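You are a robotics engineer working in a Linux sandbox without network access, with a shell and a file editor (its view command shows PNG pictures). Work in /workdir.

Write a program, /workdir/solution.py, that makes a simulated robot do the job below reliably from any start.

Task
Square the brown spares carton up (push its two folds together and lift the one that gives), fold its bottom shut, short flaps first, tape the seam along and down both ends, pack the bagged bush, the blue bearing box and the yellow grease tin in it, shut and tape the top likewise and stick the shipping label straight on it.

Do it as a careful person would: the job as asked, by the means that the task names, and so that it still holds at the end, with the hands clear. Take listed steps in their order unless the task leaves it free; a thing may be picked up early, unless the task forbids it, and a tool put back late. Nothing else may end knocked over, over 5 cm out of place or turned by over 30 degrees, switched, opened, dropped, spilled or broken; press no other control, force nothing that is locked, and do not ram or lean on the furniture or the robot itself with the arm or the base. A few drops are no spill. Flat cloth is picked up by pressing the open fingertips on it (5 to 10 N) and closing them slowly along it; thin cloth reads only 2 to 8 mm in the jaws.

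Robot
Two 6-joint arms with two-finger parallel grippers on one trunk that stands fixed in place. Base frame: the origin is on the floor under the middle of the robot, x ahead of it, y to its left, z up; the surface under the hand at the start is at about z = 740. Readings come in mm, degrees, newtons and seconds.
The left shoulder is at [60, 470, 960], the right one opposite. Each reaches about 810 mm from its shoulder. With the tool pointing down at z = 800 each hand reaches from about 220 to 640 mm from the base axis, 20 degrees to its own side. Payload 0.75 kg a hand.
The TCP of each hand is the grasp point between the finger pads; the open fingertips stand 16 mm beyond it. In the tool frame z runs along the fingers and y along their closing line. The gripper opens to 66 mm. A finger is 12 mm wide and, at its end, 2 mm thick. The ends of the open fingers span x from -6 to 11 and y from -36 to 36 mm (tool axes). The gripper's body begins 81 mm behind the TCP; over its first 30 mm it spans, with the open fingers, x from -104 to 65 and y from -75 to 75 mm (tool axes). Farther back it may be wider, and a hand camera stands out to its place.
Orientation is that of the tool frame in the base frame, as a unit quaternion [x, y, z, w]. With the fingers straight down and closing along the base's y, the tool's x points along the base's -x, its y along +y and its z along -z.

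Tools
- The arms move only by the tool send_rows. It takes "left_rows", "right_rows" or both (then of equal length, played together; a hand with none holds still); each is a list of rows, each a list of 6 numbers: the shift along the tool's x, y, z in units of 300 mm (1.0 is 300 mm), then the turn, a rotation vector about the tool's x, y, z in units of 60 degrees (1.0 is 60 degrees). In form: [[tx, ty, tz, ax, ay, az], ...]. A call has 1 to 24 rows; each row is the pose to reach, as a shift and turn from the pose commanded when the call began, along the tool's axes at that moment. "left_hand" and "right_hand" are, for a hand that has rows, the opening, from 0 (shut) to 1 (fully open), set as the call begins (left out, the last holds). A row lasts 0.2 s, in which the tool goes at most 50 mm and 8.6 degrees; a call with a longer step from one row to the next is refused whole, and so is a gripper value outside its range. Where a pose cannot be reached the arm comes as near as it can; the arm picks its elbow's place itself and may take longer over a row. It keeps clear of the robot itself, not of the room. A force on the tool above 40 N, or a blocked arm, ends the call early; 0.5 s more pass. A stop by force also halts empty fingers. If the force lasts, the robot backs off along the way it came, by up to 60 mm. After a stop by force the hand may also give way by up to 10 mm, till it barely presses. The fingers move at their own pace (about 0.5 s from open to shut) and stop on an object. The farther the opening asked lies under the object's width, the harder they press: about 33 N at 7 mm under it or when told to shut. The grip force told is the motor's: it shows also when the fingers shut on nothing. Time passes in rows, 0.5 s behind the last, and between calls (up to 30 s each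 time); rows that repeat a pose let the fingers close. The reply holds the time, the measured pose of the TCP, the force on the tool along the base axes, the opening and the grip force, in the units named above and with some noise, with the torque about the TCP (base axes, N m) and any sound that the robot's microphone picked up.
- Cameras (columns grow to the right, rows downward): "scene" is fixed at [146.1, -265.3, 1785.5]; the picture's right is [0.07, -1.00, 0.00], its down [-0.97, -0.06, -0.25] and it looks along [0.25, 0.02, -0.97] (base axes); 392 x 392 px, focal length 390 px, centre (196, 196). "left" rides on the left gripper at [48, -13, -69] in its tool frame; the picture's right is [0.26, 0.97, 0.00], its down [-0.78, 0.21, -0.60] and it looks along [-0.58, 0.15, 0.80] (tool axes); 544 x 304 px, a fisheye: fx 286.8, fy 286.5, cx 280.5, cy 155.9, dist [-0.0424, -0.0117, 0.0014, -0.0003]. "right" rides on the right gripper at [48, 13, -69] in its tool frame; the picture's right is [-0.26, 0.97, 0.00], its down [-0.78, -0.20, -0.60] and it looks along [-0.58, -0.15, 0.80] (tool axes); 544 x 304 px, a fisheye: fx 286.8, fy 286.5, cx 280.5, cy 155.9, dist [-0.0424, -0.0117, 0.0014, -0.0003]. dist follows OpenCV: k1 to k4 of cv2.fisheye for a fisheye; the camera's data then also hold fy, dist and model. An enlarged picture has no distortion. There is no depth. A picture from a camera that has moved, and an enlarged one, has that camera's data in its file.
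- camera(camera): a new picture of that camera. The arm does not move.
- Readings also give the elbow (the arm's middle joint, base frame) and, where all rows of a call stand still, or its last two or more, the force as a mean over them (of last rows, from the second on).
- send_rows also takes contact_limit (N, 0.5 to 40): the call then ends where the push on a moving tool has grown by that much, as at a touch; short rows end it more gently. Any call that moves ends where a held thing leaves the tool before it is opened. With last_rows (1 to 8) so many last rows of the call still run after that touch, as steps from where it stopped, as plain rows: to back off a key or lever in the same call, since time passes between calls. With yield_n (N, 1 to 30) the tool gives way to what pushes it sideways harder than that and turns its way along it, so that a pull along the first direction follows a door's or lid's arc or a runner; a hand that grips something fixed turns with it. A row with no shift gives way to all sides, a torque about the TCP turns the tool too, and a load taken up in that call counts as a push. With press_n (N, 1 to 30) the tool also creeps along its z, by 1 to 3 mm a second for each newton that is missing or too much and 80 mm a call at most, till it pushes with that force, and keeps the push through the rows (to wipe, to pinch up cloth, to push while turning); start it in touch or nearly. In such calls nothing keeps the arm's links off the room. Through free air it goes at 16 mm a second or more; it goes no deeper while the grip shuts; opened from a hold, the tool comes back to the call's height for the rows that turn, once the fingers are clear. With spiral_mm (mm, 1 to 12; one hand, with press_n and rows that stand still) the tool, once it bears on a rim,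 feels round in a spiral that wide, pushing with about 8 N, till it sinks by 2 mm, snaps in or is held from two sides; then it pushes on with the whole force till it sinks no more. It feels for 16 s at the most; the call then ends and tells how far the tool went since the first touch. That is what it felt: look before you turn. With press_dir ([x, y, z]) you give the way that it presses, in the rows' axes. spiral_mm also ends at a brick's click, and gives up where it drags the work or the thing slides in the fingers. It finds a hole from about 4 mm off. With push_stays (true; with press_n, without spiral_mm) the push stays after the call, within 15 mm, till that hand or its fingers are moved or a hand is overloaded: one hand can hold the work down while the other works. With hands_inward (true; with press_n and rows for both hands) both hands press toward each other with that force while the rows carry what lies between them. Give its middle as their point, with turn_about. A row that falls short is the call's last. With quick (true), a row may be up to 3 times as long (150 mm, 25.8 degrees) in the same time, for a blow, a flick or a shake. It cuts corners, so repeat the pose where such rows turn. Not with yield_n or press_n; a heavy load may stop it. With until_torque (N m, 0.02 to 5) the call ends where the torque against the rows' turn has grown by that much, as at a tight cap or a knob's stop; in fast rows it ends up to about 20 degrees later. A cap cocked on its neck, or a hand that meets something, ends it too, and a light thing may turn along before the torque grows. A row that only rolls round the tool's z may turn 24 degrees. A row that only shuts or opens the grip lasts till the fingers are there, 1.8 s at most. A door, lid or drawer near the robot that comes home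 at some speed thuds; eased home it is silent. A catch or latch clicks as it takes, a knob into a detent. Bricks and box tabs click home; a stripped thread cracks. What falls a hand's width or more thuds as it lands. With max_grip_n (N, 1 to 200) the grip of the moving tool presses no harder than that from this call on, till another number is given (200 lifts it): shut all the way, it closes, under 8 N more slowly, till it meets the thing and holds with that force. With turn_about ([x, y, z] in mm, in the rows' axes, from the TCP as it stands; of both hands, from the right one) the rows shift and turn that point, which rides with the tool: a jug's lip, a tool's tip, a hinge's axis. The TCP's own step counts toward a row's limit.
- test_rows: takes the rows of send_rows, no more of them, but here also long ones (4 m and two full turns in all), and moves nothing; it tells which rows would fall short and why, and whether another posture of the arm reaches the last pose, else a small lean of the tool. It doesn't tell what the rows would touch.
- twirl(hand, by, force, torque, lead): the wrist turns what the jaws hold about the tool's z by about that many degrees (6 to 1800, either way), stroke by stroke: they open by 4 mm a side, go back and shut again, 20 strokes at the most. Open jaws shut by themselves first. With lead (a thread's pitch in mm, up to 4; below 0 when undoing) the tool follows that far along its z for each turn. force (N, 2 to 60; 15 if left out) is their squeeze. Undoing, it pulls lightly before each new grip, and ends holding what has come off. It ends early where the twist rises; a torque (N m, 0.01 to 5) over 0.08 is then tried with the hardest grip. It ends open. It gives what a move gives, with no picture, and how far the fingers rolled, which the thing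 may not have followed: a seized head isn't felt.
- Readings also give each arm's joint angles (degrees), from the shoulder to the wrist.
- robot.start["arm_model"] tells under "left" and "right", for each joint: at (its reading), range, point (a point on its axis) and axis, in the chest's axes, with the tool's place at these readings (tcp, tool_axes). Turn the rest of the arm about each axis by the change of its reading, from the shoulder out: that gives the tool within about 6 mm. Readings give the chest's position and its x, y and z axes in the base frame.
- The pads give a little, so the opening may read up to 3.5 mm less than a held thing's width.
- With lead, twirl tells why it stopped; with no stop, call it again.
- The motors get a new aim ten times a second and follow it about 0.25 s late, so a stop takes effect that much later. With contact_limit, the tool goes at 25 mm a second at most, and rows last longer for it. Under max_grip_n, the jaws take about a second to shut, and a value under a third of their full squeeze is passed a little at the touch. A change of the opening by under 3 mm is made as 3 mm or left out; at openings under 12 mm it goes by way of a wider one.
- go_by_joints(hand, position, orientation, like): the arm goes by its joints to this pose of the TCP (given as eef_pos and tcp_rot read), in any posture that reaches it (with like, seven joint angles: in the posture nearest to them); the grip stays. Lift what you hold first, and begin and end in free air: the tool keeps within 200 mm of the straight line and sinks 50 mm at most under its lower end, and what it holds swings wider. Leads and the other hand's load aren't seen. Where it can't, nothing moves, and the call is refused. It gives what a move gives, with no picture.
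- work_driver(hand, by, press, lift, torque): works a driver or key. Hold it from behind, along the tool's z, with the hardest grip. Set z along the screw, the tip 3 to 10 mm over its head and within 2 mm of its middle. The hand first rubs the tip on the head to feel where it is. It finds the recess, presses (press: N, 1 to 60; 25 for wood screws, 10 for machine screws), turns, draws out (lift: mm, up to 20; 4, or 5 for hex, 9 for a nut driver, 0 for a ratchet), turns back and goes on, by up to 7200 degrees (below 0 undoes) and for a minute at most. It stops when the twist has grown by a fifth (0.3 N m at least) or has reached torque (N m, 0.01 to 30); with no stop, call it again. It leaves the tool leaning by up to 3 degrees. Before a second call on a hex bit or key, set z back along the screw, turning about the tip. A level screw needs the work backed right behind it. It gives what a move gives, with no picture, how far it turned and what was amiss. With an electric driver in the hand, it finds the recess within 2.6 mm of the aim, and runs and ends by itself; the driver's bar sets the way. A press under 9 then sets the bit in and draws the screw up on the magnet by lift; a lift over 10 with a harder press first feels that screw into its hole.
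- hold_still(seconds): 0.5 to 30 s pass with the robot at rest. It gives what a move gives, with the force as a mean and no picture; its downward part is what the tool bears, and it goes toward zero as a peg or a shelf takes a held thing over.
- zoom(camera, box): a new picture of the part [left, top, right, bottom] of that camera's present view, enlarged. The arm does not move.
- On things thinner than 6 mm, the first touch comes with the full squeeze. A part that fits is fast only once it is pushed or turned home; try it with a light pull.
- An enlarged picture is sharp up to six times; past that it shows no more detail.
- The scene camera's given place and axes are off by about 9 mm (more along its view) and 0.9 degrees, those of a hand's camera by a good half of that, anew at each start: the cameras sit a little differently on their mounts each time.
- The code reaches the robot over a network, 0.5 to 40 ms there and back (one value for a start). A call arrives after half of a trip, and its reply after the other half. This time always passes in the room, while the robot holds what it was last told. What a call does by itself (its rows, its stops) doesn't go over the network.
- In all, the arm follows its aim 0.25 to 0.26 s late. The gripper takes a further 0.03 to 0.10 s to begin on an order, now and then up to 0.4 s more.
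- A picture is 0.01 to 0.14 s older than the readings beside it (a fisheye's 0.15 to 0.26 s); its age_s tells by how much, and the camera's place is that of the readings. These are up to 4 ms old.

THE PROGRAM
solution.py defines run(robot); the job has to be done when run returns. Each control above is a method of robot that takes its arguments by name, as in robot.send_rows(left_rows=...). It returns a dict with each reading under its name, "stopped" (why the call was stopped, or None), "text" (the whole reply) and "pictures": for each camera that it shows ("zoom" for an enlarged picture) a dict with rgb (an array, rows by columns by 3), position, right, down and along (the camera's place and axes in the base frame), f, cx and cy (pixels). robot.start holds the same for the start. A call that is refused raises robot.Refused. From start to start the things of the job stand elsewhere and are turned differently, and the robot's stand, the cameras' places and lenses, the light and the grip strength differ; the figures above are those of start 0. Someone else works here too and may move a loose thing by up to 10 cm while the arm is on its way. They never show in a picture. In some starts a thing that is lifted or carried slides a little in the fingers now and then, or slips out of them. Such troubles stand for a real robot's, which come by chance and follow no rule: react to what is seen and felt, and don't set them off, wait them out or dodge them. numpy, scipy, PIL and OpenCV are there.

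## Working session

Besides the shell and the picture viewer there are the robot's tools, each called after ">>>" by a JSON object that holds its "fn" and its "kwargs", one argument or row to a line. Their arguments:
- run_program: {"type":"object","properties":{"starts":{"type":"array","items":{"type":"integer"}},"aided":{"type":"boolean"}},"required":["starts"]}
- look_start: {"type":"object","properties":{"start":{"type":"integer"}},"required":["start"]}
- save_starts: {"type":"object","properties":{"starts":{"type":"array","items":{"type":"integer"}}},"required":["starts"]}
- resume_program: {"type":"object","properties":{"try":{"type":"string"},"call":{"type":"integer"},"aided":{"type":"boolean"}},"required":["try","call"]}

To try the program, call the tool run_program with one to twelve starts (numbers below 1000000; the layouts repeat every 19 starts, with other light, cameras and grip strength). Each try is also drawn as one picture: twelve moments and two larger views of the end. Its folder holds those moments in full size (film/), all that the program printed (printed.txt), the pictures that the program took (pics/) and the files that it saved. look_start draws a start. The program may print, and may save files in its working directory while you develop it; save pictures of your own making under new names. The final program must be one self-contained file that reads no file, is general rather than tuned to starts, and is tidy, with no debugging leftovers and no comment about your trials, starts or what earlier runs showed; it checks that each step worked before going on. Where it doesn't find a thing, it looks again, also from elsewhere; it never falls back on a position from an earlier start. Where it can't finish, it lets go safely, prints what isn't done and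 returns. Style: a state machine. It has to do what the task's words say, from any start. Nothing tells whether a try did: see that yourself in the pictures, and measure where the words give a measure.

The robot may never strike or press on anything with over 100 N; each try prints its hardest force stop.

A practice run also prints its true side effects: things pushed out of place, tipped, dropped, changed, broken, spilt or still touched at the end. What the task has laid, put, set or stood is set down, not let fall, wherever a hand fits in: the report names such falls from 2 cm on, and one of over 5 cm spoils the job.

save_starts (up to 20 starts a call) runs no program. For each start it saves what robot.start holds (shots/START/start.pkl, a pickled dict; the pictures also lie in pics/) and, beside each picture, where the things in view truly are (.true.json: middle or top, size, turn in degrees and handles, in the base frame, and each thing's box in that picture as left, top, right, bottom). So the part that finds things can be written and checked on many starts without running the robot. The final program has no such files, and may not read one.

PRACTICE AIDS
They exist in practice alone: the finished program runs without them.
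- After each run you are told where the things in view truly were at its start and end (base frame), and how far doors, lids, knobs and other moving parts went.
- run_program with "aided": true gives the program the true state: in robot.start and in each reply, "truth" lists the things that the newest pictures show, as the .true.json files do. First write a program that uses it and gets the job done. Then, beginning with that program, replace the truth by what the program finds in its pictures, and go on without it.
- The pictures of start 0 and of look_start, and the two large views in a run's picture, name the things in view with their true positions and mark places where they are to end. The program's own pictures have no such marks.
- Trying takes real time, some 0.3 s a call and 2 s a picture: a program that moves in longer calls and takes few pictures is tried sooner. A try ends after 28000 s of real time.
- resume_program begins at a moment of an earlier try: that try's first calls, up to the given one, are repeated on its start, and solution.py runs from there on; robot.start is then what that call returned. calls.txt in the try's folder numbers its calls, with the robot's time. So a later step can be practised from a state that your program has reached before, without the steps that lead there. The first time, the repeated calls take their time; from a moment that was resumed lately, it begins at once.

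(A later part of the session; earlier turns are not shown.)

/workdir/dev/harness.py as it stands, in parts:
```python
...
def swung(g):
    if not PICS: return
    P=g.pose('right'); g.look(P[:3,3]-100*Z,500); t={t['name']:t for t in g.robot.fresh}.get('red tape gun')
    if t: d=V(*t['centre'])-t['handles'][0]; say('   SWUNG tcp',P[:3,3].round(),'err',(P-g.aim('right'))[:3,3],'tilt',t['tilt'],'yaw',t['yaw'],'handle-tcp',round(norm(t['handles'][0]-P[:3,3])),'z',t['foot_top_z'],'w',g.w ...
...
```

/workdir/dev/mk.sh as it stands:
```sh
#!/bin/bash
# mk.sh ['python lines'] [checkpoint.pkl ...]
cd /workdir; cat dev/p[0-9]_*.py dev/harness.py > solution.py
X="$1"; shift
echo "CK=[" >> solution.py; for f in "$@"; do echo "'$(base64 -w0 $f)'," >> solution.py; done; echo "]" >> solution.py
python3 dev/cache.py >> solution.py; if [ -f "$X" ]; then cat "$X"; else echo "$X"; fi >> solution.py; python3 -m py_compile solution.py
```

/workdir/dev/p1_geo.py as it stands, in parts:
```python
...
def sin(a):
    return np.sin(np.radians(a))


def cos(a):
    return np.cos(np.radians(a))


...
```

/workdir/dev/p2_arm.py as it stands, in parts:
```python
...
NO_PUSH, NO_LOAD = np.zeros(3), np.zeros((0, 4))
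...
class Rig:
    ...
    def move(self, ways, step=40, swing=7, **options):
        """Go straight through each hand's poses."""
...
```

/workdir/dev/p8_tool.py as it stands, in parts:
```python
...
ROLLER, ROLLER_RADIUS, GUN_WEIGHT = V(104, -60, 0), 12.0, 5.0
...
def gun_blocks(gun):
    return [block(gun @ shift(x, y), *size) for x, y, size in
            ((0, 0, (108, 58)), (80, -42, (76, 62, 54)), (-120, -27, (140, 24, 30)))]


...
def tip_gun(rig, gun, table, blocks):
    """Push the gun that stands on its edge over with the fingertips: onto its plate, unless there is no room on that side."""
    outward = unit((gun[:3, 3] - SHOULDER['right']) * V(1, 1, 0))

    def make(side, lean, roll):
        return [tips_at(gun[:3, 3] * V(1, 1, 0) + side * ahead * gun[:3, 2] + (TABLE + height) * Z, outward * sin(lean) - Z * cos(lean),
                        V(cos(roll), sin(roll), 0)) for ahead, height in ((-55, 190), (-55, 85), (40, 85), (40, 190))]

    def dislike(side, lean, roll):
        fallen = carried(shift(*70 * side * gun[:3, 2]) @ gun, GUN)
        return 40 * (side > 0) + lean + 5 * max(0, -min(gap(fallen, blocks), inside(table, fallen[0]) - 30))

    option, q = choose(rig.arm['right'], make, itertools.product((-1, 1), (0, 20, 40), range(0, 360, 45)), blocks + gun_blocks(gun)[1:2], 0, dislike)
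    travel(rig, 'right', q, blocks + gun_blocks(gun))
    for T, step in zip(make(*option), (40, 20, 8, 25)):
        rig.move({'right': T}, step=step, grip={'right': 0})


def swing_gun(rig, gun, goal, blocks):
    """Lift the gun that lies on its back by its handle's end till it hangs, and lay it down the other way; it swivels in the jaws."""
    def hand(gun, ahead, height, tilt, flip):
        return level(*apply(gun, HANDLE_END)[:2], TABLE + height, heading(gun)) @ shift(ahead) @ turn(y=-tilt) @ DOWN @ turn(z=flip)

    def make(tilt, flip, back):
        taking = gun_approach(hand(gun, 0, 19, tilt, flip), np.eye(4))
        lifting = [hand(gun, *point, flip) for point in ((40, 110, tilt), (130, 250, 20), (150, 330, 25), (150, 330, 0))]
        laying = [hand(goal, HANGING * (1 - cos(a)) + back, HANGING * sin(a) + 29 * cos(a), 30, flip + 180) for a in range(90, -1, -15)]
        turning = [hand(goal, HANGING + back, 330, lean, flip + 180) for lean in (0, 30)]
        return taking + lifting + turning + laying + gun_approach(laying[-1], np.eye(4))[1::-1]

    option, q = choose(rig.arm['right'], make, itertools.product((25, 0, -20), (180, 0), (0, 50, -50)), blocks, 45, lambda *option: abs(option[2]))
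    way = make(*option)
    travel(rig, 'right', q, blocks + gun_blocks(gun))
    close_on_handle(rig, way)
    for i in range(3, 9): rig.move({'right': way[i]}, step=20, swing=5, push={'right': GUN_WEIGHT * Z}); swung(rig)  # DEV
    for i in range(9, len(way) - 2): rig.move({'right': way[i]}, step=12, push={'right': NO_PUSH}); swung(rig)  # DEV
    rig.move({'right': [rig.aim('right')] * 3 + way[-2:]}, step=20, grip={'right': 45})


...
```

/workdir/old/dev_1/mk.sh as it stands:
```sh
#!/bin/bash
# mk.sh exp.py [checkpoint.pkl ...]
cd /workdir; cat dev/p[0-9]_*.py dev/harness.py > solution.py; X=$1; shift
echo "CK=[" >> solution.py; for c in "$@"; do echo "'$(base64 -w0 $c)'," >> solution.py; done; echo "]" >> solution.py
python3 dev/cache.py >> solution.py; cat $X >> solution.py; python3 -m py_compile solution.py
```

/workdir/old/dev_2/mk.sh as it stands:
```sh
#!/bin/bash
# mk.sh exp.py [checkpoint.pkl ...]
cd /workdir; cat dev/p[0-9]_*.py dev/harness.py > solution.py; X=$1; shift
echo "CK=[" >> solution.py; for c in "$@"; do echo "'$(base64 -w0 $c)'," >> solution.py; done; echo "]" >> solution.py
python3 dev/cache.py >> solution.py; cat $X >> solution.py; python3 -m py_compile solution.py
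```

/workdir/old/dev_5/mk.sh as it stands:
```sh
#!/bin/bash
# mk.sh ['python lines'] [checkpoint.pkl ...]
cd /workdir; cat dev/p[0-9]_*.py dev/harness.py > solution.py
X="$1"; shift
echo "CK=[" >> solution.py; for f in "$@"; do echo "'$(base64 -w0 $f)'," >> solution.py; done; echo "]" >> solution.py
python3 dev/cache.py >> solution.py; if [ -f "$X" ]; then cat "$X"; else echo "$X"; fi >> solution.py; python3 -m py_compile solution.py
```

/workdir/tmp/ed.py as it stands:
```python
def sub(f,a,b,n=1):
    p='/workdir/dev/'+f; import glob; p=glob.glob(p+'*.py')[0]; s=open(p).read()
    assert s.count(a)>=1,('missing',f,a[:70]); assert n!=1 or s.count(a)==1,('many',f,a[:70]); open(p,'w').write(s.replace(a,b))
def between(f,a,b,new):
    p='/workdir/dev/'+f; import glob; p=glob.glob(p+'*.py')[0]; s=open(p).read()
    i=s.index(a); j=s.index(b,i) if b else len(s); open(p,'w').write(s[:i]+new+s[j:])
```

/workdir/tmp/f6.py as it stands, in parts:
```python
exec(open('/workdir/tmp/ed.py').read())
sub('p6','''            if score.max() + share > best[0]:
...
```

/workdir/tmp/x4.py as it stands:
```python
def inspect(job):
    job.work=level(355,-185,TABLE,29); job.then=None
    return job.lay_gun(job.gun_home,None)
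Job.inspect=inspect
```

```bash
cd /workdir && cat dev/p4_plan.py; cat dev/p1_geo.py
```

```text
# ---------------------------------------------------------------- keeping clear of things

HULL = V(*[(x, y, -96, 14) for x in (7, -7) for y in (63, -63)], [0, 28, -97, 23], [0, -28, -97, 23], [0, 0, -135, 32], [0, 0, -168, 33], [0, 0, -200, 38],
         [-70, 0, -135, 24], [-40, 0, -135, 20], [48, 0, -75, 20],
         *[(-92, y, z, 13) for y in (10, -10) for z in (-117, -153)])  # the hand as balls: x, y, z, radius
PARK = {'left': shift(280, 470, 1050) @ DOWN, 'right': shift(170, -720, 1050) @ DOWN}


def block(pose, *size):
    """An obstacle about this pose: a box by its three sizes, or a drum by its width and height."""
    return inv(pose), V(*size) / 2


TABLE_TOP, TRUNK = block(shift(400, 0, TABLE - 500), 3000, 3000, 1000), block(shift(-72, 0, 800), 500, 1210, 64)


def gap(balls, blocks):
    """Least distance between the balls (x, y, z and maybe a radius) and the blocks."""
    least = np.inf
    for frame, half in blocks:
        p = np.abs(apply(frame, balls[:, :3]))
        p = (p if len(half) == 3 else np.c_[norm(p[:, :2], axis=1), p[:, 2]]) - half
        least = min(least, (norm(np.maximum(p, 0), axis=1) + np.minimum(p.max(1), 0) - balls[:, 3:].sum(1)).min())
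    return least


def apart(some, others):
    return (norm(some[:, None, :3] - others[:, :3], axis=2) - some[:, None, 3] - others[:, 3]).min()


def carried(pose, balls):
    return np.c_[apply(pose, balls[:, :3]), balls[:, 3:]]


def skin(quads, step=30):
    """Points all over the quads, as balls of no size."""
    rows = [np.linspace(a + (d - a) * t, b + (c - b) * t, int(norm(b - a) / step) + 2)
            for a, b, c, d in quads for t in np.linspace(0, 1, int(norm(d - a) / step) + 2)]
    return np.pad(np.vstack(rows), ((0, 0), (0, 1)))


def hand_hull(tool, opening=66):
    """Balls that fill the hand; the last four are its fingertips."""
    fingers = [(2, side * (opening / 2 + radius * 0.6), z, radius)
               for z, radius in ((-58, 19), (-32, 14), (-10, 9), (8, 6)) for side in (1, -1)]
    return carried(tool, np.vstack([HULL, fingers]))


def hull(arm, q, opening):
    """Balls that fill the load, the forearm and the hand at these joint readings."""
    _, elbow, fore, _, tool = links(arm.hand, q + arm.offset)
    forearm = np.c_[np.linspace(elbow[:3, 3], fore[:3, 3], 6), np.full(6, 38)]
    return np.vstack([carried(tool, arm.load), forearm, hand_hull(tool, opening)]) + np.r_[arm.base, 0]


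def dense(way, step=35, swing=10):
    out = [way[0]]
    for A, B in zip(way, way[1:]):
        leg = local(A, B)
        count = int(max(norm(leg[:3]) / step, norm(leg[3:]) / swing)) + 1
        out += [A @ small(leg * j / count) for j in range(1, count + 1)]
    return out


def follow(arm, way, start):
    """The joints all along the way; None where the arm falls short."""
    path = [start]
    for T in dense(way):
        path.append(arm.solve(T, path[-1], 4))
        if path[-1] is None:
            return None
    return np.array(path[1:])


def rate(arm, way, blocks, opening=66, start=None):
    """How awkward the way is in the arm's best posture for it, and the joints at its start."""
    best = np.inf, None
    for path in (follow(arm, way, q) for q in (arm.postures(way[0]) if start is None else [start])):
        if path is not None:
            balls = np.array([hull(arm, q, opening) for q in path])
            room = min(gap(balls.reshape(-1, 4), [TRUNK, *blocks]), gap(balls[:, len(arm.load):-4].reshape(-1, 4), [TABLE_TOP]))
            jolt = np.abs(np.diff(path, axis=0)).max(initial=0)
            cost = (2 * jolt + 2 * max(0, 25 - np.abs(path[:, 4]).min()) + max(0, 20 - min(map(margin, path)))
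                    + 2 * max(0, 32 - path[:, 2].min()) + 0.05 * np.abs(path[:, 3:]).mean(0).sum() + 4 * max(0, 20 - room))
            if room > 0 and jolt < 60 and cost < best[0]:
                best = cost, path[0]
    return best


def best_of(arm, make, options, blocks, opening=66, dislike=lambda *option: 0):
    """Of the ways make(*option), the least awkward: its cost, its option and the joints at its start."""
    rated = [(rate(arm, make(*option), blocks, opening), option) for option in options]
    return min(((cost + dislike(*option), option, q) for (cost, q), option in rated), key=lambda entry: entry[0])


def choose(arm, make, *terms):
    cost, option, q = best_of(arm, make, *terms)
    expect(q is not None, f'the {arm.hand} arm finds no clear way to do it')
    say('CHOSE', arm.hand, make.__qualname__.replace('.<locals>', ''), V(*option), round(cost), q.round())  # DEV
    return option, q


def choose_both(rig, make, options, blocks):
    """The options of the least awkward ways make(hand, option) on which the shut hands keep apart; the joints at their starts."""
    rated = [[(*rate(rig.arm[hand], make(hand, option), blocks, 0), option) for option in options[hand]] for hand in HANDS]
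    best = np.inf, None
    for left, right in itertools.product(*rated):
        ways = make('left', left[2]), make('right', right[2])
        room = min(apart(hand_hull(A, 0), hand_hull(B, 0)) for A, B in itertools.zip_longest(*ways, fillvalue=ways[1][-1]))
        cost = left[0] + right[0] + 3 * max(0, 20 - room)
        if room > 3 and cost < best[0]:
            best = cost, (left, right)
    expect(best[1], 'the arms find no clear way to do it')
    say('CHOSE both', round(best[0]), *[(round(e[0]), e[2], e[1].round()) for e in best[1]])  # DEV
    return ({hand: entry[i] for hand, entry in zip(HANDS, best[1])} for i in (2, 1))


def parked(arm):
    return arm.solve(PARK[arm.hand], V(0, 0, 90, 0, 90, 0))


def travel(rig, hand, q, blocks):
    """Go through free air to the joint readings q, by way of higher places where needed."""
    arm, other = rig.arm[hand], rig.arm[HANDS[hand == 'left']]
    other = hull(other, other.read, rig.width(other.hand))

    def room(a, b):
        balls = np.vstack([hull(arm, a + (b - a) * t, rig.width(hand))
                           for t in np.linspace(0, 1, int(np.abs(b - a).max() / 8) + 3)[1:-1]])
        return min(gap(balls, [TABLE_TOP, TRUNK, *blocks]), apart(balls, other))

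    def raised(p, by):
        return V(p[0], max(p[1] - by, -60), *p[2:])

    here, park = arm.goal, parked(arm)
    if np.abs(q - here).max() < 1:
        return
    routes = [[q]] + [[raised(p, by), q] for by in (15, 30) for p in (here, q)]
    routes += [[raised(here, by), raised(q, by), q] for by in (15, 30, 45)] + [[park, q], [raised(here, 30), park, raised(q, 30), q]]
    best = None
    for route in routes:
        least = min(room(a, b) for a, b in zip([here] + route, route))
        if best is None or least > best[0] + 3:
            best = least, route
        if least > 20:
            break
    if best[0] < 15: say('TRAVEL', hand, 'room', round(best[0]), len(best[1]))  # DEV
    expect(best[0] > 0, f'the {hand} arm finds no clear way there')
    for p in best[1]:
        rig.jump(hand, p)


def withdraw(rig, hand, by=70):
    """Take the hand off whatever it touches."""
    here = rig.aim(hand)
    for T in (shift(z=by) @ here @ shift(z=-20), shift(z=by / 2) @ here @ shift(z=-by / 2), here @ shift(z=-by)):
        with suppress(Trouble):
            return rig.move({hand: T}, step=15, push={hand: NO_PUSH})


def aimed(hand, T, target, distance, sight=SIGHT):
    """The pose T, shifted so that the hand's camera has the target in clear view at this distance."""
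    return shift(*target - apply(T, LENS[hand][:3, 3] + sight[hand] * distance)) @ T


def look_from(rig, hand, target, directions, distance, blocks, sight=SIGHT):
    """A picture of the target from the hand's camera, along one of the directions."""
    def make(roll, *direction):
        tool = facing((0, 0, 0), direction, V(cos(roll), sin(roll), 0)) @ inv(facing((0, 0, 0), sight[hand], Y))
        return [aimed(hand, tool, target, distance, sight)]

    _, q = choose(rig.arm[hand], make, [(roll, *d) for roll in range(0, 360, 30) for d in directions], blocks)
    travel(rig, hand, q, blocks)
    rig.grip({hand: 66}, 2)
    return rig.see(hand)
import itertools
from collections import Counter
from contextlib import suppress
from functools import cached_property

import cv2
import numpy as np
from numpy.linalg import inv, norm
from scipy import ndimage
from scipy.optimize import least_squares
from scipy.spatial.transform import Rotation

# ---------------------------------------------------------------- geometry (mm, degrees, 4x4 poses)

HANDS = ('left', 'right')
TABLE = 740.0


def V(*a):
    return np.array(a, float)


X, Y, Z = np.eye(3)


def unit(v):
    return np.asarray(v, float) / norm(v)


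def sin(a):
    return np.sin(np.radians(a))


def cos(a):
    return np.cos(np.radians(a))


def wrap(a, period=360):
    return (a + period / 2) % period - period / 2


def bearing(v):
    return np.degrees(np.arctan2(v[1], v[0]))


def shift(x=0.0, y=0.0, z=0.0):
    T = np.eye(4)
    T[:3, 3] = x, y, z
    return T


def turn(x=0.0, y=0.0, z=0.0):
    T = np.eye(4)
    T[:3, :3] = cv2.Rodrigues(np.radians(V(x, y, z)))[0]
    return T


def small(v):
    return shift(*v[:3]) @ turn(*v[3:6])


def rotvec(R):
    return np.degrees(Rotation.from_matrix(R[:3, :3]).as_rotvec())


def local(A, B):
    """Shift and turn from pose A to pose B along A's axes."""
    D = inv(A) @ B
    return np.r_[D[:3, 3], rotvec(D)]


def apply(T, points):
    return np.asarray(points, float) @ T[:3, :3].T + T[:3, 3]


def facing(point, z, y):
    """Pose at the point with this z axis and its y axis as near to y as can be."""
    T = shift(*point)
    z = unit(z)
    x = unit(np.cross(y, z))
    T[:3, :3] = np.column_stack([x, np.cross(z, x), z])
    return T


def level(x, y, z=TABLE, yaw=0.0):
    return shift(x, y, z) @ turn(z=yaw)


def heading(T):
    return bearing(T[:2, 0])


DOWN = turn(y=180)
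```

```bash
cd /workdir && cp -r dev old/dev_7 && cat > tmp/e.py <<'E'
exec(open('/workdir/tmp/ed.py').read())
sub('p8',"range(0, 360, 45)), blocks + gun_blocks(gun)[1:2], 0, dislike)","range(0, 360, 45)), blocks, 0, dislike)")
sub('p8',"HANGING * sin(a) + 29 * cos(a), 30, flip + 180)","HANGING * sin(a) + 29 * cos(a), min(a, 30), flip + 180)")
sub('p8',"""    for i in range(3, 9): rig.move({'right': way[i]}, step=20, swing=5, push={'right': GUN_WEIGHT * Z}); swung(rig)  # DEV
    for i in range(9, len(way) - 2): rig.move({'right': way[i]}, step=12, push={'right': NO_PUSH}); swung(rig)  # DEV
""","""    rig.move({'right': way[3:9]}, step=20, swing=5, push={'right': GUN_WEIGHT * Z})
    rig.move({'right': way[9:-2]}, step=12, push={'right': NO_PUSH})
    swung(rig)  # DEV
""")
E
python3 tmp/e.py && dev/mk.sh tmp/x4.py runs/081_start*/ck_*_inspect.pkl
```

```text
(no output)
```

>>> {"fn": "resume_program", "kwargs": {
  "try": "081_start3",
  "call": 23,
  "aided": true
}}

```text
start 3: the program ran to its end; ended at 369 s after 237 calls; force stops 0; side effects: none; picture: runs/085_start3/film.png
truly, at the start (base frame, mm): brown spares carton middle [420.0, -95.0, 742.0], turned -90.0 degrees; bagged bush middle [327.0, 292.0, 760.0], turned -130.0 degrees; brown spares carton inside top [375.0, -95.0, 828.0], turned -90.0 degrees; blue bearing box middle [441.0, 125.0, 751.0], turned -31.0 degrees; yellow grease tin middle [447.0, 219.0, 755.0], turned 13.0 degrees; shipping label middle [550.0, 130.0, 815.0], turned -90.0 degrees; brown spares carton front bottom flap middle [326.0, -95.0, 742.0], turned to 0.0 degrees (shut 90.0, open 0.0); brown spares carton left bottom flap middle [330.0, -60.0, 749.0], turned to 0.0 degrees (shut 90.0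, open 0.0); brown spares carton back bottom flap middle [326.0, -265.0, 752.0], turned to 0.0 degrees (shut 90.0, open 0.0); brown spares carton left wall middle [420.0, -60.0, 749.0], turned to 2.0 degrees (shut 90.0, open 0.0); brown spares carton back wall middle [420.0, -265.0, 752.0], turned to 178.0 degrees (shut 90.0, open 0.0); brown spares carton left top flap middle [510.0, -60.0, 749.0], turned to 0.0 degrees (shut 90.0, open 0.0); brown spares carton front top flap middle [514.0, -95.0, 742.0], turned to 0.0 degrees (shut 90.0, open 0.0); brown spares carton back top flap middle [514.0, -265.0, 752.0], turned to 0.0 degrees (shut 90.0, open 0.0); label feeder middle [576.0, 130.0, 777.0], turned -90.0 degrees
truly, at the end (base frame, mm): brown spares carton middle [420.0, -95.0, 742.0], turned -90.0 degrees; bagged bush middle [327.0, 292.0, 760.0], turned -130.0 degrees; brown spares carton inside top [375.0, -95.0, 828.0], turned -90.0 degrees; blue bearing box middle [441.0, 125.0, 751.0], turned -31.0 degrees; yellow grease tin middle [447.0, 219.0, 755.0], turned 13.0 degrees; shipping label middle [550.0, 130.0, 815.0], turned -90.0 degrees; red tape gun middle [453.0, -517.0, 769.0], turned 10.0 degrees; brown spares carton right wall middle [420.0, -300.0, 745.0], turned to 2.0 degrees (shut 90.0, open 0.0); brown spares carton right bottom flap middle [330.0, -300.0, 745.0], turned to -0.0 degrees (shut 90.0, open 0.0); brown spares carton right top flap middle [510.0, -300.0, 745.0], turned to -0.0 degrees (shut 90.0, open 0.0); brown spares carton back wall middle [420.0, -265.0, 752.0], turned to 178.0 degrees (shut 90.0, open 0.0); brown spares carton back bottom flap middle [326.0, -265.0, 752.0], turned to 0.0 degrees (shut 90.0, open 0.0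); brown spares carton back top flap middle [514.0, -265.0, 752.0], turned to 0.0 degrees (shut 90.0, open 0.0); green tote tag middle [320.0, 705.0, 783.0], turned -90.0 degrees; cross divider middle [485.0, 668.0, 768.0], turned 0.0 degrees; cross divider middle [485.0, 716.0, 768.0], turned 0.0 degrees
truly, parts that move: brown spares carton front bottom flap turns from 90 (shut) to 0 (open) degrees: 0 at the start, 0 to 0 on the way, 0 at the end; brown spares carton left bottom flap turns from 90 (shut) to 0 (open) degrees: 0 at the start, 0 to 0 on the way, 0 at the end; brown spares carton back bottom flap turns from 90 (shut) to 0 (open) degrees: 0 at the start, 0 to 0 on the way, 0 at the end; brown spares carton left wall turns from 90 (shut) to 0 (open) degrees: 2 at the start, 2 to 2 on the way, 2 at the end; brown spares carton back wall turns from 90 (shut) to 0 (open) degrees: 178 at the start, 178 to 178 on the way, 178 at the end; brown spares carton left top flap turns from 90 (shut) to 0 (open) degrees: 0 at the start, 0 to 0 on the way, 0 at the end; brown spares carton front top flap turns from 90 (shut) to 0 (open) degrees: 0 at the start, 0 to 0 on the way, 0 at the end; brown spares carton back top flap turns from 90 (shut) to 0 (open) degrees: 0 at the start, 0 to 0 on the way, 0 at the end
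Not done: square the carton; shut and tape its bottom; pack the bagged bush; pack the blue bearing box; pack the yellow grease tin; shut and tape its top; stick the label on
```

>>> {"fn": "resume_program", "kwargs": {
  "try": "081_start1",
  "call": 31,
  "aided": true
}}

```text
start 1: the program ran to its end; ended at 153 s after 78 calls; force stops 0; side effects: none; picture: runs/086_start1/film.png
truly, at the start (base frame, mm): bagged bush middle [269.0, 177.0, 760.0], turned 1.0 degrees; brown spares carton inside top [365.0, -146.0, 828.0], turned -111.0 degrees; blue bearing box middle [232.0, -16.0, 751.0], turned -180.0 degrees; yellow grease tin middle [282.0, 89.0, 755.0], turned -171.0 degrees; shipping label middle [418.0, 45.0, 815.0], turned -91.0 degrees; brown spares carton left wall middle [419.0, -129.0, 749.0], turned to 2.0 degrees (shut 90.0, open 0.0); brown spares carton front bottom flap middle [319.0, -129.0, 742.0], turned to 0.0 degrees (shut 90.0, open 0.0); brown spares carton left bottom flap middle [335.0, -97.0, 749.0], turned to 0.0 degrees (shut 90.0, open 0.0); brown spares carton back wall middle [347.0, -321.0, 752.0], turned to 178.0 degrees (shut 90.0, open 0.0); brown spares carton left top flap middle [503.0, -161.0, 749.0], turned to 0.0 degrees (shut 90.0, open 0.0); brown spares carton front top flap middle [495.0, -195.0, 742.0], turned to 0.0 degrees (shut 90.0, open 0.0); brown spares carton back bottom flap middle [259.0, -288.0, 752.0], turned to 0.0 degrees (shut 90.0, open 0.0); label feeder middle [444.0, 45.0, 777.0], turned -91.0 degrees; brown spares carton back top flap middle [435.0, -354.0, 752.0], turned to 0.0 degrees (shut 90.0, open 0.0); carton leaflet middle [727.0, -214.0, 873.0], turned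 -86.0 degrees
truly, at the end (base frame, mm): bagged bush middle [269.0, 177.0, 760.0], turned 1.0 degrees; brown spares carton inside top [364.0, -141.0, 828.0], turned -111.0 degrees; blue bearing box middle [232.0, -16.0, 751.0], turned -180.0 degrees; yellow grease tin middle [282.0, 89.0, 755.0], turned -171.0 degrees; shipping label middle [418.0, 45.0, 815.0], turned -91.0 degrees; green tote tag middle [270.0, 605.0, 783.0], turned -90.0 degrees; cross divider middle [435.0, 568.0, 768.0], turned 0.0 degrees; cross divider middle [435.0, 616.0, 768.0], turned 0.0 degrees; divider stand middle [383.0, 640.0, 753.0], turned -90.0 degrees; cross divider middle [435.0, 664.0, 768.0], turned 0.0 degrees; red tape gun middle [397.0, -507.0, 769.0], turned -173.0 degrees
truly, parts that move: brown spares carton left wall turns from 90 (shut) to 0 (open) degrees: 2 at the start, 2 to 2 on the way, 2 at the end; brown spares carton front bottom flap turns from 90 (shut) to 0 (open) degrees: 0 at the start, 0 to 0 on the way, 0 at the end; brown spares carton left bottom flap turns from 90 (shut) to 0 (open) degrees: 0 at the start, 0 to 0 on the way, 0 at the end; brown spares carton back wall turns from 90 (shut) to 0 (open) degrees: 178 at the start, 178 to 178 on the way, 178 at the end; brown spares carton left top flap turns from 90 (shut) to 0 (open) degrees: 0 at the start, 0 to 0 on the way, 0 at the end; brown spares carton front top flap turns from 90 (shut) to 0 (open) degrees: 0 at the start, 0 to 0 on the way, 0 at the end; brown spares carton back bottom flap turns from 90 (shut) to 0 (open) degrees: 0 at the start, 0 to 0 on the way, 0 at the end; brown spares carton back top flap turns from 90 (shut) to 0 (open) degrees: 0 at the start, 0 to 0 on the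 way, -0 at the end
place_gun: stopped in row 21 (right hand): the held thing left the tool; the commanded pose is now the measured one
place_gun: the right arm finds no clear way to do it
place_gun: the right arm finds no clear way to do it
place_gun: the right arm finds no clear way to do it
place_gun: the right arm finds no clear way to do it
Not done: square the carton; shut and tape its bottom; pack the bagged bush; pack the blue bearing box; pack the yellow grease tin; shut and tape its top; stick the label on
```

>>> {"fn": "resume_program", "kwargs": {
  "try": "081_start10",
  "call": 28,
  "aided": true
}}

```text
start 10: the program ran to its end; ended at 66 s after 21 calls; force stops 0; side effects: none; picture: runs/087_start10/film.png
truly, at the start (base frame, mm): brown spares carton middle [470.0, -245.0, 742.0], turned -90.0 degrees; bagged bush middle [431.0, 41.0, 760.0], turned -36.0 degrees; brown spares carton inside top [425.0, -245.0, 828.0], turned -90.0 degrees; blue bearing box middle [551.0, 107.0, 751.0], turned -136.0 degrees; yellow grease tin middle [454.0, 125.0, 755.0], turned -27.0 degrees; shipping label middle [600.0, -20.0, 815.0], turned -90.0 degrees; brown spares carton front bottom flap middle [376.0, -245.0, 742.0], turned to 0.0 degrees (shut 90.0, open 0.0); brown spares carton left bottom flap middle [380.0, -210.0, 749.0], turned to 0.0 degrees (shut 90.0, open 0.0); brown spares carton back bottom flap middle [376.0, -415.0, 752.0], turned to 0.0 degrees (shut 90.0, open 0.0); brown spares carton left wall middle [470.0, -210.0, 749.0], turned to 2.0 degrees (shut 90.0, open 0.0); brown spares carton back wall middle [470.0, -415.0, 752.0], turned to 178.0 degrees (shut 90.0, open 0.0); brown spares carton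 left top flap middle [560.0, -210.0, 749.0], turned to 0.0 degrees (shut 90.0, open 0.0); brown spares carton front top flap middle [564.0, -245.0, 742.0], turned to 0.0 degrees (shut 90.0, open 0.0); brown spares carton back top flap middle [564.0, -415.0, 752.0], turned to 0.0 degrees (shut 90.0, open 0.0); label feeder middle [626.0, -20.0, 777.0], turned -90.0 degrees
truly, at the end (base frame, mm): brown spares carton middle [469.0, -244.0, 742.0], turned -89.0 degrees; bagged bush middle [431.0, 41.0, 760.0], turned -36.0 degrees; brown spares carton inside top [424.0, -245.0, 829.0], turned -89.0 degrees; blue bearing box middle [551.0, 107.0, 751.0], turned -136.0 degrees; yellow grease tin middle [454.0, 125.0, 755.0], turned -27.0 degrees; shipping label middle [600.0, -20.0, 815.0], turned -90.0 degrees; red tape gun middle [498.0, -667.0, 769.0], turned 9.0 degrees; brown spares carton back wall middle [472.0, -414.0, 752.0], turned to 178.0 degrees (shut 90.0, open 0.0); brown spares carton back bottom flap middle [379.0, -416.0, 751.0], turned to 0.5 degrees (shut 90.0, open 0.0); green tote tag middle [370.0, 555.0, 783.0], turned -90.0 degrees; brown spares carton back top flap middle [566.0, -412.0, 751.0], turned to 0.2 degrees (shut 90.0, open 0.0); cross divider middle [535.0, 518.0, 768.0], turned 0.0 degrees; divider stand middle [483.0, 590.0, 753.0], turned -90.0 degrees; cross divider middle [535.0, 566.0, 768.0], turned 0.0 degrees; brown spares carton front bottom flap middle [375.0, -246.0, 742.0], turned to -0.0 degrees (shut 90.0, open 0.0); cross divider middle [535.0, 614.0, 768.0], turned 0.0 degrees
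truly, parts that move: brown spares carton front bottom flap turns from 90 (shut) to 0 (open) degrees: 0 at the start, 0 to 0 on the way, -0 at the end; brown spares carton left bottom flap turns from 90 (shut) to 0 (open) degrees: 0 at the start, 0 to 0.3 on the way, 0.3 at the end; brown spares carton back bottom flap turns from 90 (shut) to 0 (open) degrees: 0 at the start, 0 to 0.5 on the way, 0.5 at the end; brown spares carton left wall turns from 90 (shut) to 0 (open) degrees: 2 at the start, 2 to 2 on the way, 2 at the end; brown spares carton back wall turns from 90 (shut) to 0 (open) degrees: 178 at the start, 178 to 178 on the way, 178 at the end; brown spares carton left top flap turns from 90 (shut) to 0 (open) degrees: 0 at the start, 0 to 0 on the way, 0 at the end; brown spares carton front top flap turns from 90 (shut) to 0 (open) degrees: 0 at the start, 0 to 0 on the way, 0 at the end; brown spares carton back top flap turns from 90 (shut) to 0 (open) degrees: 0 at the start, 0 to 0.2 on the way, 0.2 at the end
Not done: square the carton; shut and tape its bottom; pack the bagged bush; pack the blue bearing box; pack the yellow grease tin; shut and tape its top; stick the label on
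```

>>> {"fn": "resume_program", "kwargs": {
  "try": "081_start17",
  "call": 22,
  "aided": true
}}

```text
start 17: the program ran to its end; ended at 55 s after 23 calls; force stops 0; side effects: none; picture: runs/088_start17/film.png
truly, at the start (base frame, mm): brown spares carton middle [406.0, -205.0, 742.0], turned -81.0 degrees; bagged bush middle [307.0, -25.0, 760.0], turned 156.0 degrees; brown spares carton inside top [361.0, -212.0, 828.0], turned -81.0 degrees; blue bearing box middle [303.0, 199.0, 751.0], turned -69.0 degrees; yellow grease tin middle [389.0, 65.0, 755.0], turned 44.0 degrees; shipping label middle [559.0, -54.0, 815.0], turned -93.0 degrees; brown spares carton back wall middle [432.0, -373.0, 752.0], turned to 178.0 degrees (shut 90.0, open 0.0); brown spares carton back bottom flap middle [339.0, -387.0, 752.0], turned to 0.0 degrees (shut 90.0, open 0.0); brown spares carton back top flap middle [524.0, -358.0, 752.0], turned to 0.0 degrees (shut 90.0, open 0.0); brown spares carton front bottom flap middle [313.0, -219.0, 742.0], turned to 0.0 degrees (shut 90.0, open 0.0); brown spares carton left wall middle [400.0, -170.0, 749.0], turned to 2.0 degrees (shut 90.0, open 0.0); brown spares carton left bottom flap middle [311.0, -184.0, 749.0], turned to 0.0 degrees (shut 90.0, open 0.0); brown spares carton front top flap middle [498.0, -190.0, 742.0], turned to 0.0 degrees (shut 90.0, open 0.0); brown spares carton left top flap middle [489.0, -156.0, 749.0], turned to 0.0 degrees (shut 90.0, open 0.0); red tape gun middle [435.0, -604.0, 769.0], turned 3.0 degrees; carton leaflet middle [759.0, -300.0, 873.0], turned -90.0 degrees
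truly, at the end (base frame, mm): brown spares carton middle [405.0, -198.0, 742.0], turned -80.0 degrees; bagged bush middle [307.0, -25.0, 760.0], turned 156.0 degrees; brown spares carton inside top [361.0, -206.0, 829.0], turned -80.0 degrees; blue bearing box middle [303.0, 199.0, 751.0], turned -69.0 degrees; yellow grease tin middle [389.0, 65.0, 755.0], turned 44.0 degrees; shipping label middle [559.0, -54.0, 815.0], turned -93.0 degrees; red tape gun middle [438.0, -606.0, 769.0], turned 3.0 degrees; brown spares carton back bottom flap middle [341.0, -381.0, 751.0], turned to 0.4 degrees (shut 90.0, open 0.0); brown spares carton back wall middle [433.0, -366.0, 752.0], turned to 178.0 degrees (shut 90.0, open 0.0); green tote tag middle [270.0, 605.0, 783.0], turned -90.0 degrees; brown spares carton back top flap middle [526.0, -350.0, 751.0], turned to 0.2 degrees (shut 90.0, open 0.0); cross divider middle [435.0, 568.0, 768.0], turned 0.0 degrees; cross divider middle [435.0, 616.0, 768.0], turned 0.0 degrees; divider stand middle [383.0, 640.0, 753.0], turned -90.0 degrees; cross divider middle [435.0, 664.0, 768.0], turned 0.0 degrees; brown spares carton front bottom flap middle [313.0, -214.0, 742.0], turned to -0.0 degrees (shut 90.0, open 0.0)
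truly, parts that move: brown spares carton back wall turns from 90 (shut) to 0 (open) degrees: 178 at the start, 178 to 178 on the way, 178 at the end; brown spares carton back bottom flap turns from 90 (shut) to 0 (open) degrees: 0 at the start, 0 to 0.4 on the way, 0.4 at the end; brown spares carton back top flap turns from 90 (shut) to 0 (open) degrees: 0 at the start, 0 to 0.2 on the way, 0.2 at the end; brown spares carton front bottom flap turns from 90 (shut) to 0 (open) degrees: 0 at the start, 0 to 0 on the way, -0 at the end; brown spares carton left wall turns from 90 (shut) to 0 (open) degrees: 2 at the start, 2 to 2 on the way, 2 at the end; brown spares carton left bottom flap turns from 90 (shut) to 0 (open) degrees: 0 at the start, 0 to 0.4 on the way, 0.4 at the end; brown spares carton front top flap turns from 90 (shut) to 0 (open) degrees: 0 at the start, 0 to 0 on the way, 0 at the end; brown spares carton left top flap turns from 90 (shut) to 0 (open) degrees: 0 at the start, 0 to 0 on the way, 0 at the end
Not done: square the carton; shut and tape its bottom; pack the bagged bush; pack the blue bearing box; pack the yellow grease tin; shut and tape its top; stick the label on
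```

```bash
cd /workdir && for r in 085_start3 086_start1 087_start10 088_start17; do echo "--- $r"; grep -vE "rest |look_from" runs/$r/log.txt | cut -c1-220 | head -30; done
```

```text
--- 085_start3
resumed inspect 23 1.4
== inspect #23 t 0
== place_gun #23 t 0
   GUN fallen [ 327. -629.] 75 [ 0.4 -0.9  0. ] true tilt 90 handle err [-16.5  10.   11.7]
NUDGE [ 326.9 -629.3] 75 [ 0.4 -0.9  0. ] -> [ 483.2 -497.7] 10
CHOSE right tip_gun.make [-1.  0. 45.] 17 [-36. -13. 127.   3.  67.   7.]
== place_gun #35 t 42
   GUN fallen [ 380. -673.] 48 [ 0.4 -0.9  0. ] true tilt 90 handle err [-7.   5.4  9.7]
NUDGE [ 380.2 -673. ] 48 [ 0.4 -0.9  0. ] -> [ 483.2 -497.7] 10
CHOSE right tip_gun.make [-1.  0. 45.] 20 [-32.  -1. 114.   3.  68.  10.]
== place_gun #46 t 58
   GUN fallen [ 428. -729.] 23 [ 0.4 -0.9  0. ] true tilt 90 handle err [-6.4 10.5 12.7]
NUDGE [ 428.5 -729.1] 23 [ 0.4 -0.9  0. ] -> [ 483.2 -497.7] 10
CHOSE right tip_gun.make [ 1.  0. 45.] 62 [-40.  31.  66.   3.  83.   3.]
== place_gun #57 t 73
   GUN fallen [ 380. -663.] 70 [ 0.4 -0.9  0. ] true tilt 90 handle err [-11.7  -0.9  18.7]
NUDGE [ 380.3 -662.9] 70 [ 0.4 -0.9  0. ] -> [ 483.2 -497.7] 10
CHOSE right tip_gun.make [-1.  0. 45.] 19 [-34.  -2. 115.   3.  68.   8.]
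== place_gun #68 t 88
   GUN fallen [ 444. -692.] 48 [0.1 1.  0. ] true tilt 90 handle err [-1.4  5.3  4.3]
NUDGE [ 444.3 -691.5] 48 [0.1 1.  0. ] -> [ 483.2 -497.7] 10
CHOSE right tip_gun.make [-1.  0. 45.] 24 [-33.  31.  67.   3.  83.  10.]
== place_gun #79 t 104
   GUN fallen [ 379. -653.] 80 [ 0.4 -0.9  0. ] true tilt 90 handle err [-12.2  -1.4  18.7]
NUDGE [ 378.9 -653. ] 80 [ 0.4 -0.9  0. ] -> [ 483.2 -497.7] 10
CHOSE right tip_gun.make [-1.  0. 45.] 18 [-35.  -3. 115.   3.  68.   8.]
== place_gun #90 t 118
   GUN fallen [ 448. -678.] 55 [ 0.4 -0.9  0. ] true tilt 90 handle err [-3.6 -0.2 15.7]
NUDGE [ 448.  -678.4] 55 [ 0.4 -0.9  0. ] -> [ 483.2 -497.7] 10
CHOSE right tip_gun.make [-1.  0. 45.] 23 [-29.   9. 100.   3.  71.  14.]
--- 086_start1
resumed inspect 31 1.2
== inspect #31 t 0
== place_gun #31 t 0
   GUN fallen [ 401. -602.] 146 [ 0.1  0.  -1. ] true tilt 176 handle err [ 2.5 -0.1 -0.3]
NUDGE [ 401.4 -601.9] 146 [ 0.1  0.  -1. ] -> [ 470.1 -626.7] 8
CHOSE right swing_gun.make [-20. 180. -50.] 124 [-28.  24.  92.  -1.  45.   9.]
#49 at r p [ 515 -706  757] e [ 0.1  3.8 -1.7] F [-5  2  4] w 45.1 q [-28  39  96  -3  26  11]
  STOP #51 stopped in row 21 (right hand): the held thing left the tool; the commanded pose is now the measured one
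TROUBLE place_gun stopped in row 21 (right hand): the held thing left the tool; the commanded pose is now the measured one | order:254 < play:308 < move:283 < swing_gun:1761 < move_gun:2203 < place_gun:2368
== place_gun #53 t 81
   GUN fallen [ 416. -607.] -157 [ 0.4 -0.9  0. ] true tilt 90 handle err [ 0.4  1.4 -1.3]
NUDGE [ 415.8 -606.6] -157 [ 0.4 -0.9  0. ] -> [ 470.1 -626.7] 8
CHOSE right tip_gun.make [-1.  0. 90.] 16 [-27.  16.  91.   2.  74. -26.]
== place_gun #64 t 96
   GUN fallen [ 387. -545.] -176 [0.1 1.  0. ] true tilt 90 handle err [-13.4   0.1 -14.7]
NUDGE [ 386.6 -544.6] -176 [0.1 1.  0. ] -> [ 470.1 -626.7] 8
CHOSE right tip_gun.make [-1.  0. 90.] 14 [ -4.  -2. 114.   2.  68.  -4.]
== place_gun #75 t 111
   GUN fallen [ 410. -623.] -152 [ 0.4 -0.9  0. ] true tilt 90 handle err [ 0.9  1.8 -1.3]
NUDGE [ 409.7 -623.3] -152 [ 0.4 -0.9  0. ] -> [ 470.1 -626.7] 8
CHOSE right tip_gun.make [-1.  0. 45.] 18 [-29.  17.  90.   2.  74.  16.]
== place_gun #86 t 125
   GUN [ 363. -520.] -172 err [-2.5 -1.4  0.6]
NUDGE [ 362.8 -519.9] -172 [0. 0. 1.] -> [ 470.1 -626.7] 8
TROUBLE place_gun the right arm finds no clear way to do it | expect:117 < choose:679 < shift_gun:1717 < move_gun:2203 < place_gun:2368
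== place_gun #94 t 134
   GUN [ 363. -520.] -172 err [-2.3 -1.   0.6]
NUDGE [ 362.7 -520.3] -172 [0. 0. 1.] -> [ 470.1 -626.7] 8
TROUBLE place_gun the right arm finds no clear way to do it | expect:117 < choose:679 < shift_gun:1717 < move_gun:2203 < place_gun:2368
== place_gun #99 t 140
--- 087_start10
resumed inspect 28 1.1
== inspect #28 t 0
== place_gun #28 t 0
   GUN [ 278. -535.] 109 err [-3.8  3.7 -0.7]
NUDGE [ 278.4 -534.5] 109 [0. 0. 1.] -> [ 528.3 -654.8] 9
CHOSE right shift_gun.make [  0. 180.   1.] 60 [-25.  -2. 127.   2.  54.  50.]
#35 at r p [ 326 -592  759] e [-2.2  1.4  1. ] F [-1  1 20] w 45.4 q [-25  19 134   3  27  49]
#44 down r p [ 463 -693  761] e [ 1.5 -0.1  3.4] F [ 1  0 -3] w 21.8 q [-29  38  93   2  47 146]
== place_gun #46 t 62
   GUN [ 528. -656.] 8 err [-7.  -3.8 -0.8]
END t 66 calls 49 ['square the carton', 'shut and tape its bottom', 'pack the bagged bush', 'pack the blue bearing box', 'pack the yellow grease tin', 'shut and tape its top', 'stick the label on'] {}
--- 088_start17
resumed inspect 22 2.1
== inspect #22 t 0
== place_gun #22 t 0
   GUN [ 377. -510.] 9 err [ 3.5  0.8 -0.3]
NUDGE [ 377.3 -509.8] 9 [0. 0. 1.] -> [ 474.8 -590.4] 3
CHOSE right shift_gun.make [0. 0. 1.] 141 [-16.  -7. 134.  -3.  55. -30.]
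#31 at r p [ 309 -548  761] e [-0.9 -0.9  2.9] F [-5  1 24] w 45.0 q [-17  15 140  -3  26 -30]
#40 down r p [ 408 -624  763] e [ 3.9 -2.8  5.2] F [1 0 0] w 21.9 q [-23  28 114  -3  38 -30]
== place_gun #42 t 52
   GUN [ 478. -593.] 2 err [ 2.4  0.9 -0.6]
END t 55 calls 45 ['square the carton', 'shut and tape its bottom', 'pack the bagged bush', 'pack the blue bearing box', 'pack the yellow grease tin', 'shut and tape its top', 'stick the label on'] {}
```

```bash
cd /workdir && grep -vE "rest |look_from|^==|NUDGE" runs/085_start3/log.txt | cut -c1-160 | tail -42; cat runs/086_start1/calls.txt | sed -n 48,53p; ls runs/086_start1/film
```

```text
CHOSE right tip_gun.make [-1.  0. 45.] 20 [-32.  -1. 114.   3.  68.  10.]
   GUN fallen [ 428. -729.] 23 [ 0.4 -0.9  0. ] true tilt 90 handle err [-6.4 10.5 12.7]
CHOSE right tip_gun.make [ 1.  0. 45.] 62 [-40.  31.  66.   3.  83.   3.]
   GUN fallen [ 380. -663.] 70 [ 0.4 -0.9  0. ] true tilt 90 handle err [-11.7  -0.9  18.7]
CHOSE right tip_gun.make [-1.  0. 45.] 19 [-34.  -2. 115.   3.  68.   8.]
   GUN fallen [ 444. -692.] 48 [0.1 1.  0. ] true tilt 90 handle err [-1.4  5.3  4.3]
CHOSE right tip_gun.make [-1.  0. 45.] 24 [-33.  31.  67.   3.  83.  10.]
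   GUN fallen [ 379. -653.] 80 [ 0.4 -0.9  0. ] true tilt 90 handle err [-12.2  -1.4  18.7]
CHOSE right tip_gun.make [-1.  0. 45.] 18 [-35.  -3. 115.   3.  68.   8.]
   GUN fallen [ 448. -678.] 55 [ 0.4 -0.9  0. ] true tilt 90 handle err [-3.6 -0.2 15.7]
CHOSE right tip_gun.make [-1.  0. 45.] 23 [-29.   9. 100.   3.  71.  14.]
   GUN fallen [ 501. -726.] 29 [0.1 1.  0. ] true tilt 90 handle err [-1.5  5.2  3.3]
CHOSE right tip_gun.make [-1.  0. 45.] 31 [-34.  49.  35.   3.  97.   8.]
   GUN fallen [ 447. -662.] 75 [ 0.4 -0.9  0. ] true tilt 90 handle err [-2.1 -3.  19.7]
CHOSE right tip_gun.make [-1.  0. 45.] 22 [-30.   8. 102.   3.  71.  13.]
   GUN fallen [ 512. -688.] 47 [0.1 1.  0. ] true tilt 90 handle err [-2.3  6.3  2.3]
CHOSE right tip_gun.make [-1.  0. 45.] 32 [-29.  47.  38.   3.  96.  14.]
   GUN fallen [ 441. -635.] 89 [0.1 1.  0. ] true tilt 90 handle err [ 9.9 15.7  2.3]
CHOSE right tip_gun.make [-1.  0. 45.] 21 [-22.  24.  78.   3.  79.  20.]
   GUN fallen [ 367. -662.] 125 [ 0.4 -0.9  0. ] true tilt 90 handle err [3.8 0.5 7.7]
CHOSE right tip_gun.make [-1.  0. 45.] 13 [-42.   2. 109.   3.  69.   1.]
   GUN fallen [ 453. -622.] 84 [ 0.4 -0.9  0. ] true tilt 90 handle err [-9.5  8.1  8.7]
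CHOSE right tip_gun.make [-1.  0. 45.] 22 [-25.   6. 104.   3.  70.  17.]
   GUN fallen [ 515. -654.] 59 [ 0.4 -0.9  0. ] true tilt 90 handle err [-1.1  0.5  7.7]
CHOSE right tip_gun.make [-1.  0. 45.] 28 [-22.  19.  87.   3.  75.  20.]
   GUN fallen [ 572. -695.] 42 [0.1 1.  0. ] true tilt 90 handle err [-0.7  6.5  0.3]
CHOSE right tip_gun.make [-1. 20. 45.] 46 [-28.  41.  52.   4.  68.  14.]
   GUN fallen [ 505. -631.] 89 [0.1 1.  0. ] true tilt 90 handle err [11.  12.1 -0.7]
CHOSE right tip_gun.make [-1.  0. 45.] 27 [-19.  38.  55.   3.  88.  23.]
   GUN fallen [ 424. -647.] 118 [ 0.4 -0.9  0. ] true tilt 90 handle err [-0.7  2.1  6.7]
CHOSE right tip_gun.make [-1.  0. 45.] 14 [-34.   8. 103.   3.  70.   8.]
   GUN fallen [ 503. -615.] 90 [0.1 1.  0. ] true tilt 90 handle err [ 5.6 16.  -4.7]
CHOSE right tip_gun.make [-1.  0. 90.] 26 [-17.  36.  58.   3.  86. -20.]
   GUN fallen [ 345. -666.] 123 [ 0.1  0.  -1. ] true tilt 174 handle err [4.5 0.8 2.7]
CHOSE right swing_gun.make [  0. 180. -50.] 102 [-46.  31.  78.   3.  72.   9.]
#236 at r p [ 407 -812  760] e [ 0.3 -1.4  1.2] F [ 0 -1  2] w 45.0 q [-46  43  83   3  54   9]
   SWUNG tcp [ 290. -562.  772.] err [ 4.  -2.   3.1] tilt 6 yaw 10.0 handle-tcp 26 z [728.0, 818.0] w 21.5 F [-6.6  1.8 21.6]
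   GUN [ 435. -511.] 10 err [-0.4  2.1  0. ]
CHOSE right shift_gun.make [  0. 180.   0.] 22 [-16.   3. 122.   3.  56. 152.]
#249 at r p [ 367 -549  759] e [-1.7  0.7  1.5] F [-3 -1 11] w 44.8 q [-16  22 128   3  32 152]
#258 down r p [ 420 -538  762] e [ 2.6 -1.3  3.8] F [0 0 3] w 21.8 q [-12  26 117   3  36 155]
END t 369 calls 260 ['square the carton', 'shut and tape its bottom', 'pack the bagged bush', 'pack the blue bearing box', 'pack the yellow grease tin', 'shut a
48 69.5 s send_rows
49 71.3 s send_rows
50 73.2 s send_rows
51 78.3 s send_rows
52 79.7 s send_rows
53 81.3 s go_by_joints
00_0s.png
01_19s.png
02_36s.png
03_46s.png
04_46s.png
05_60s.png
06_78s.png
07_90s.png
08_102s.png
09_116s.png
10_139s.png
11_153s.png
```

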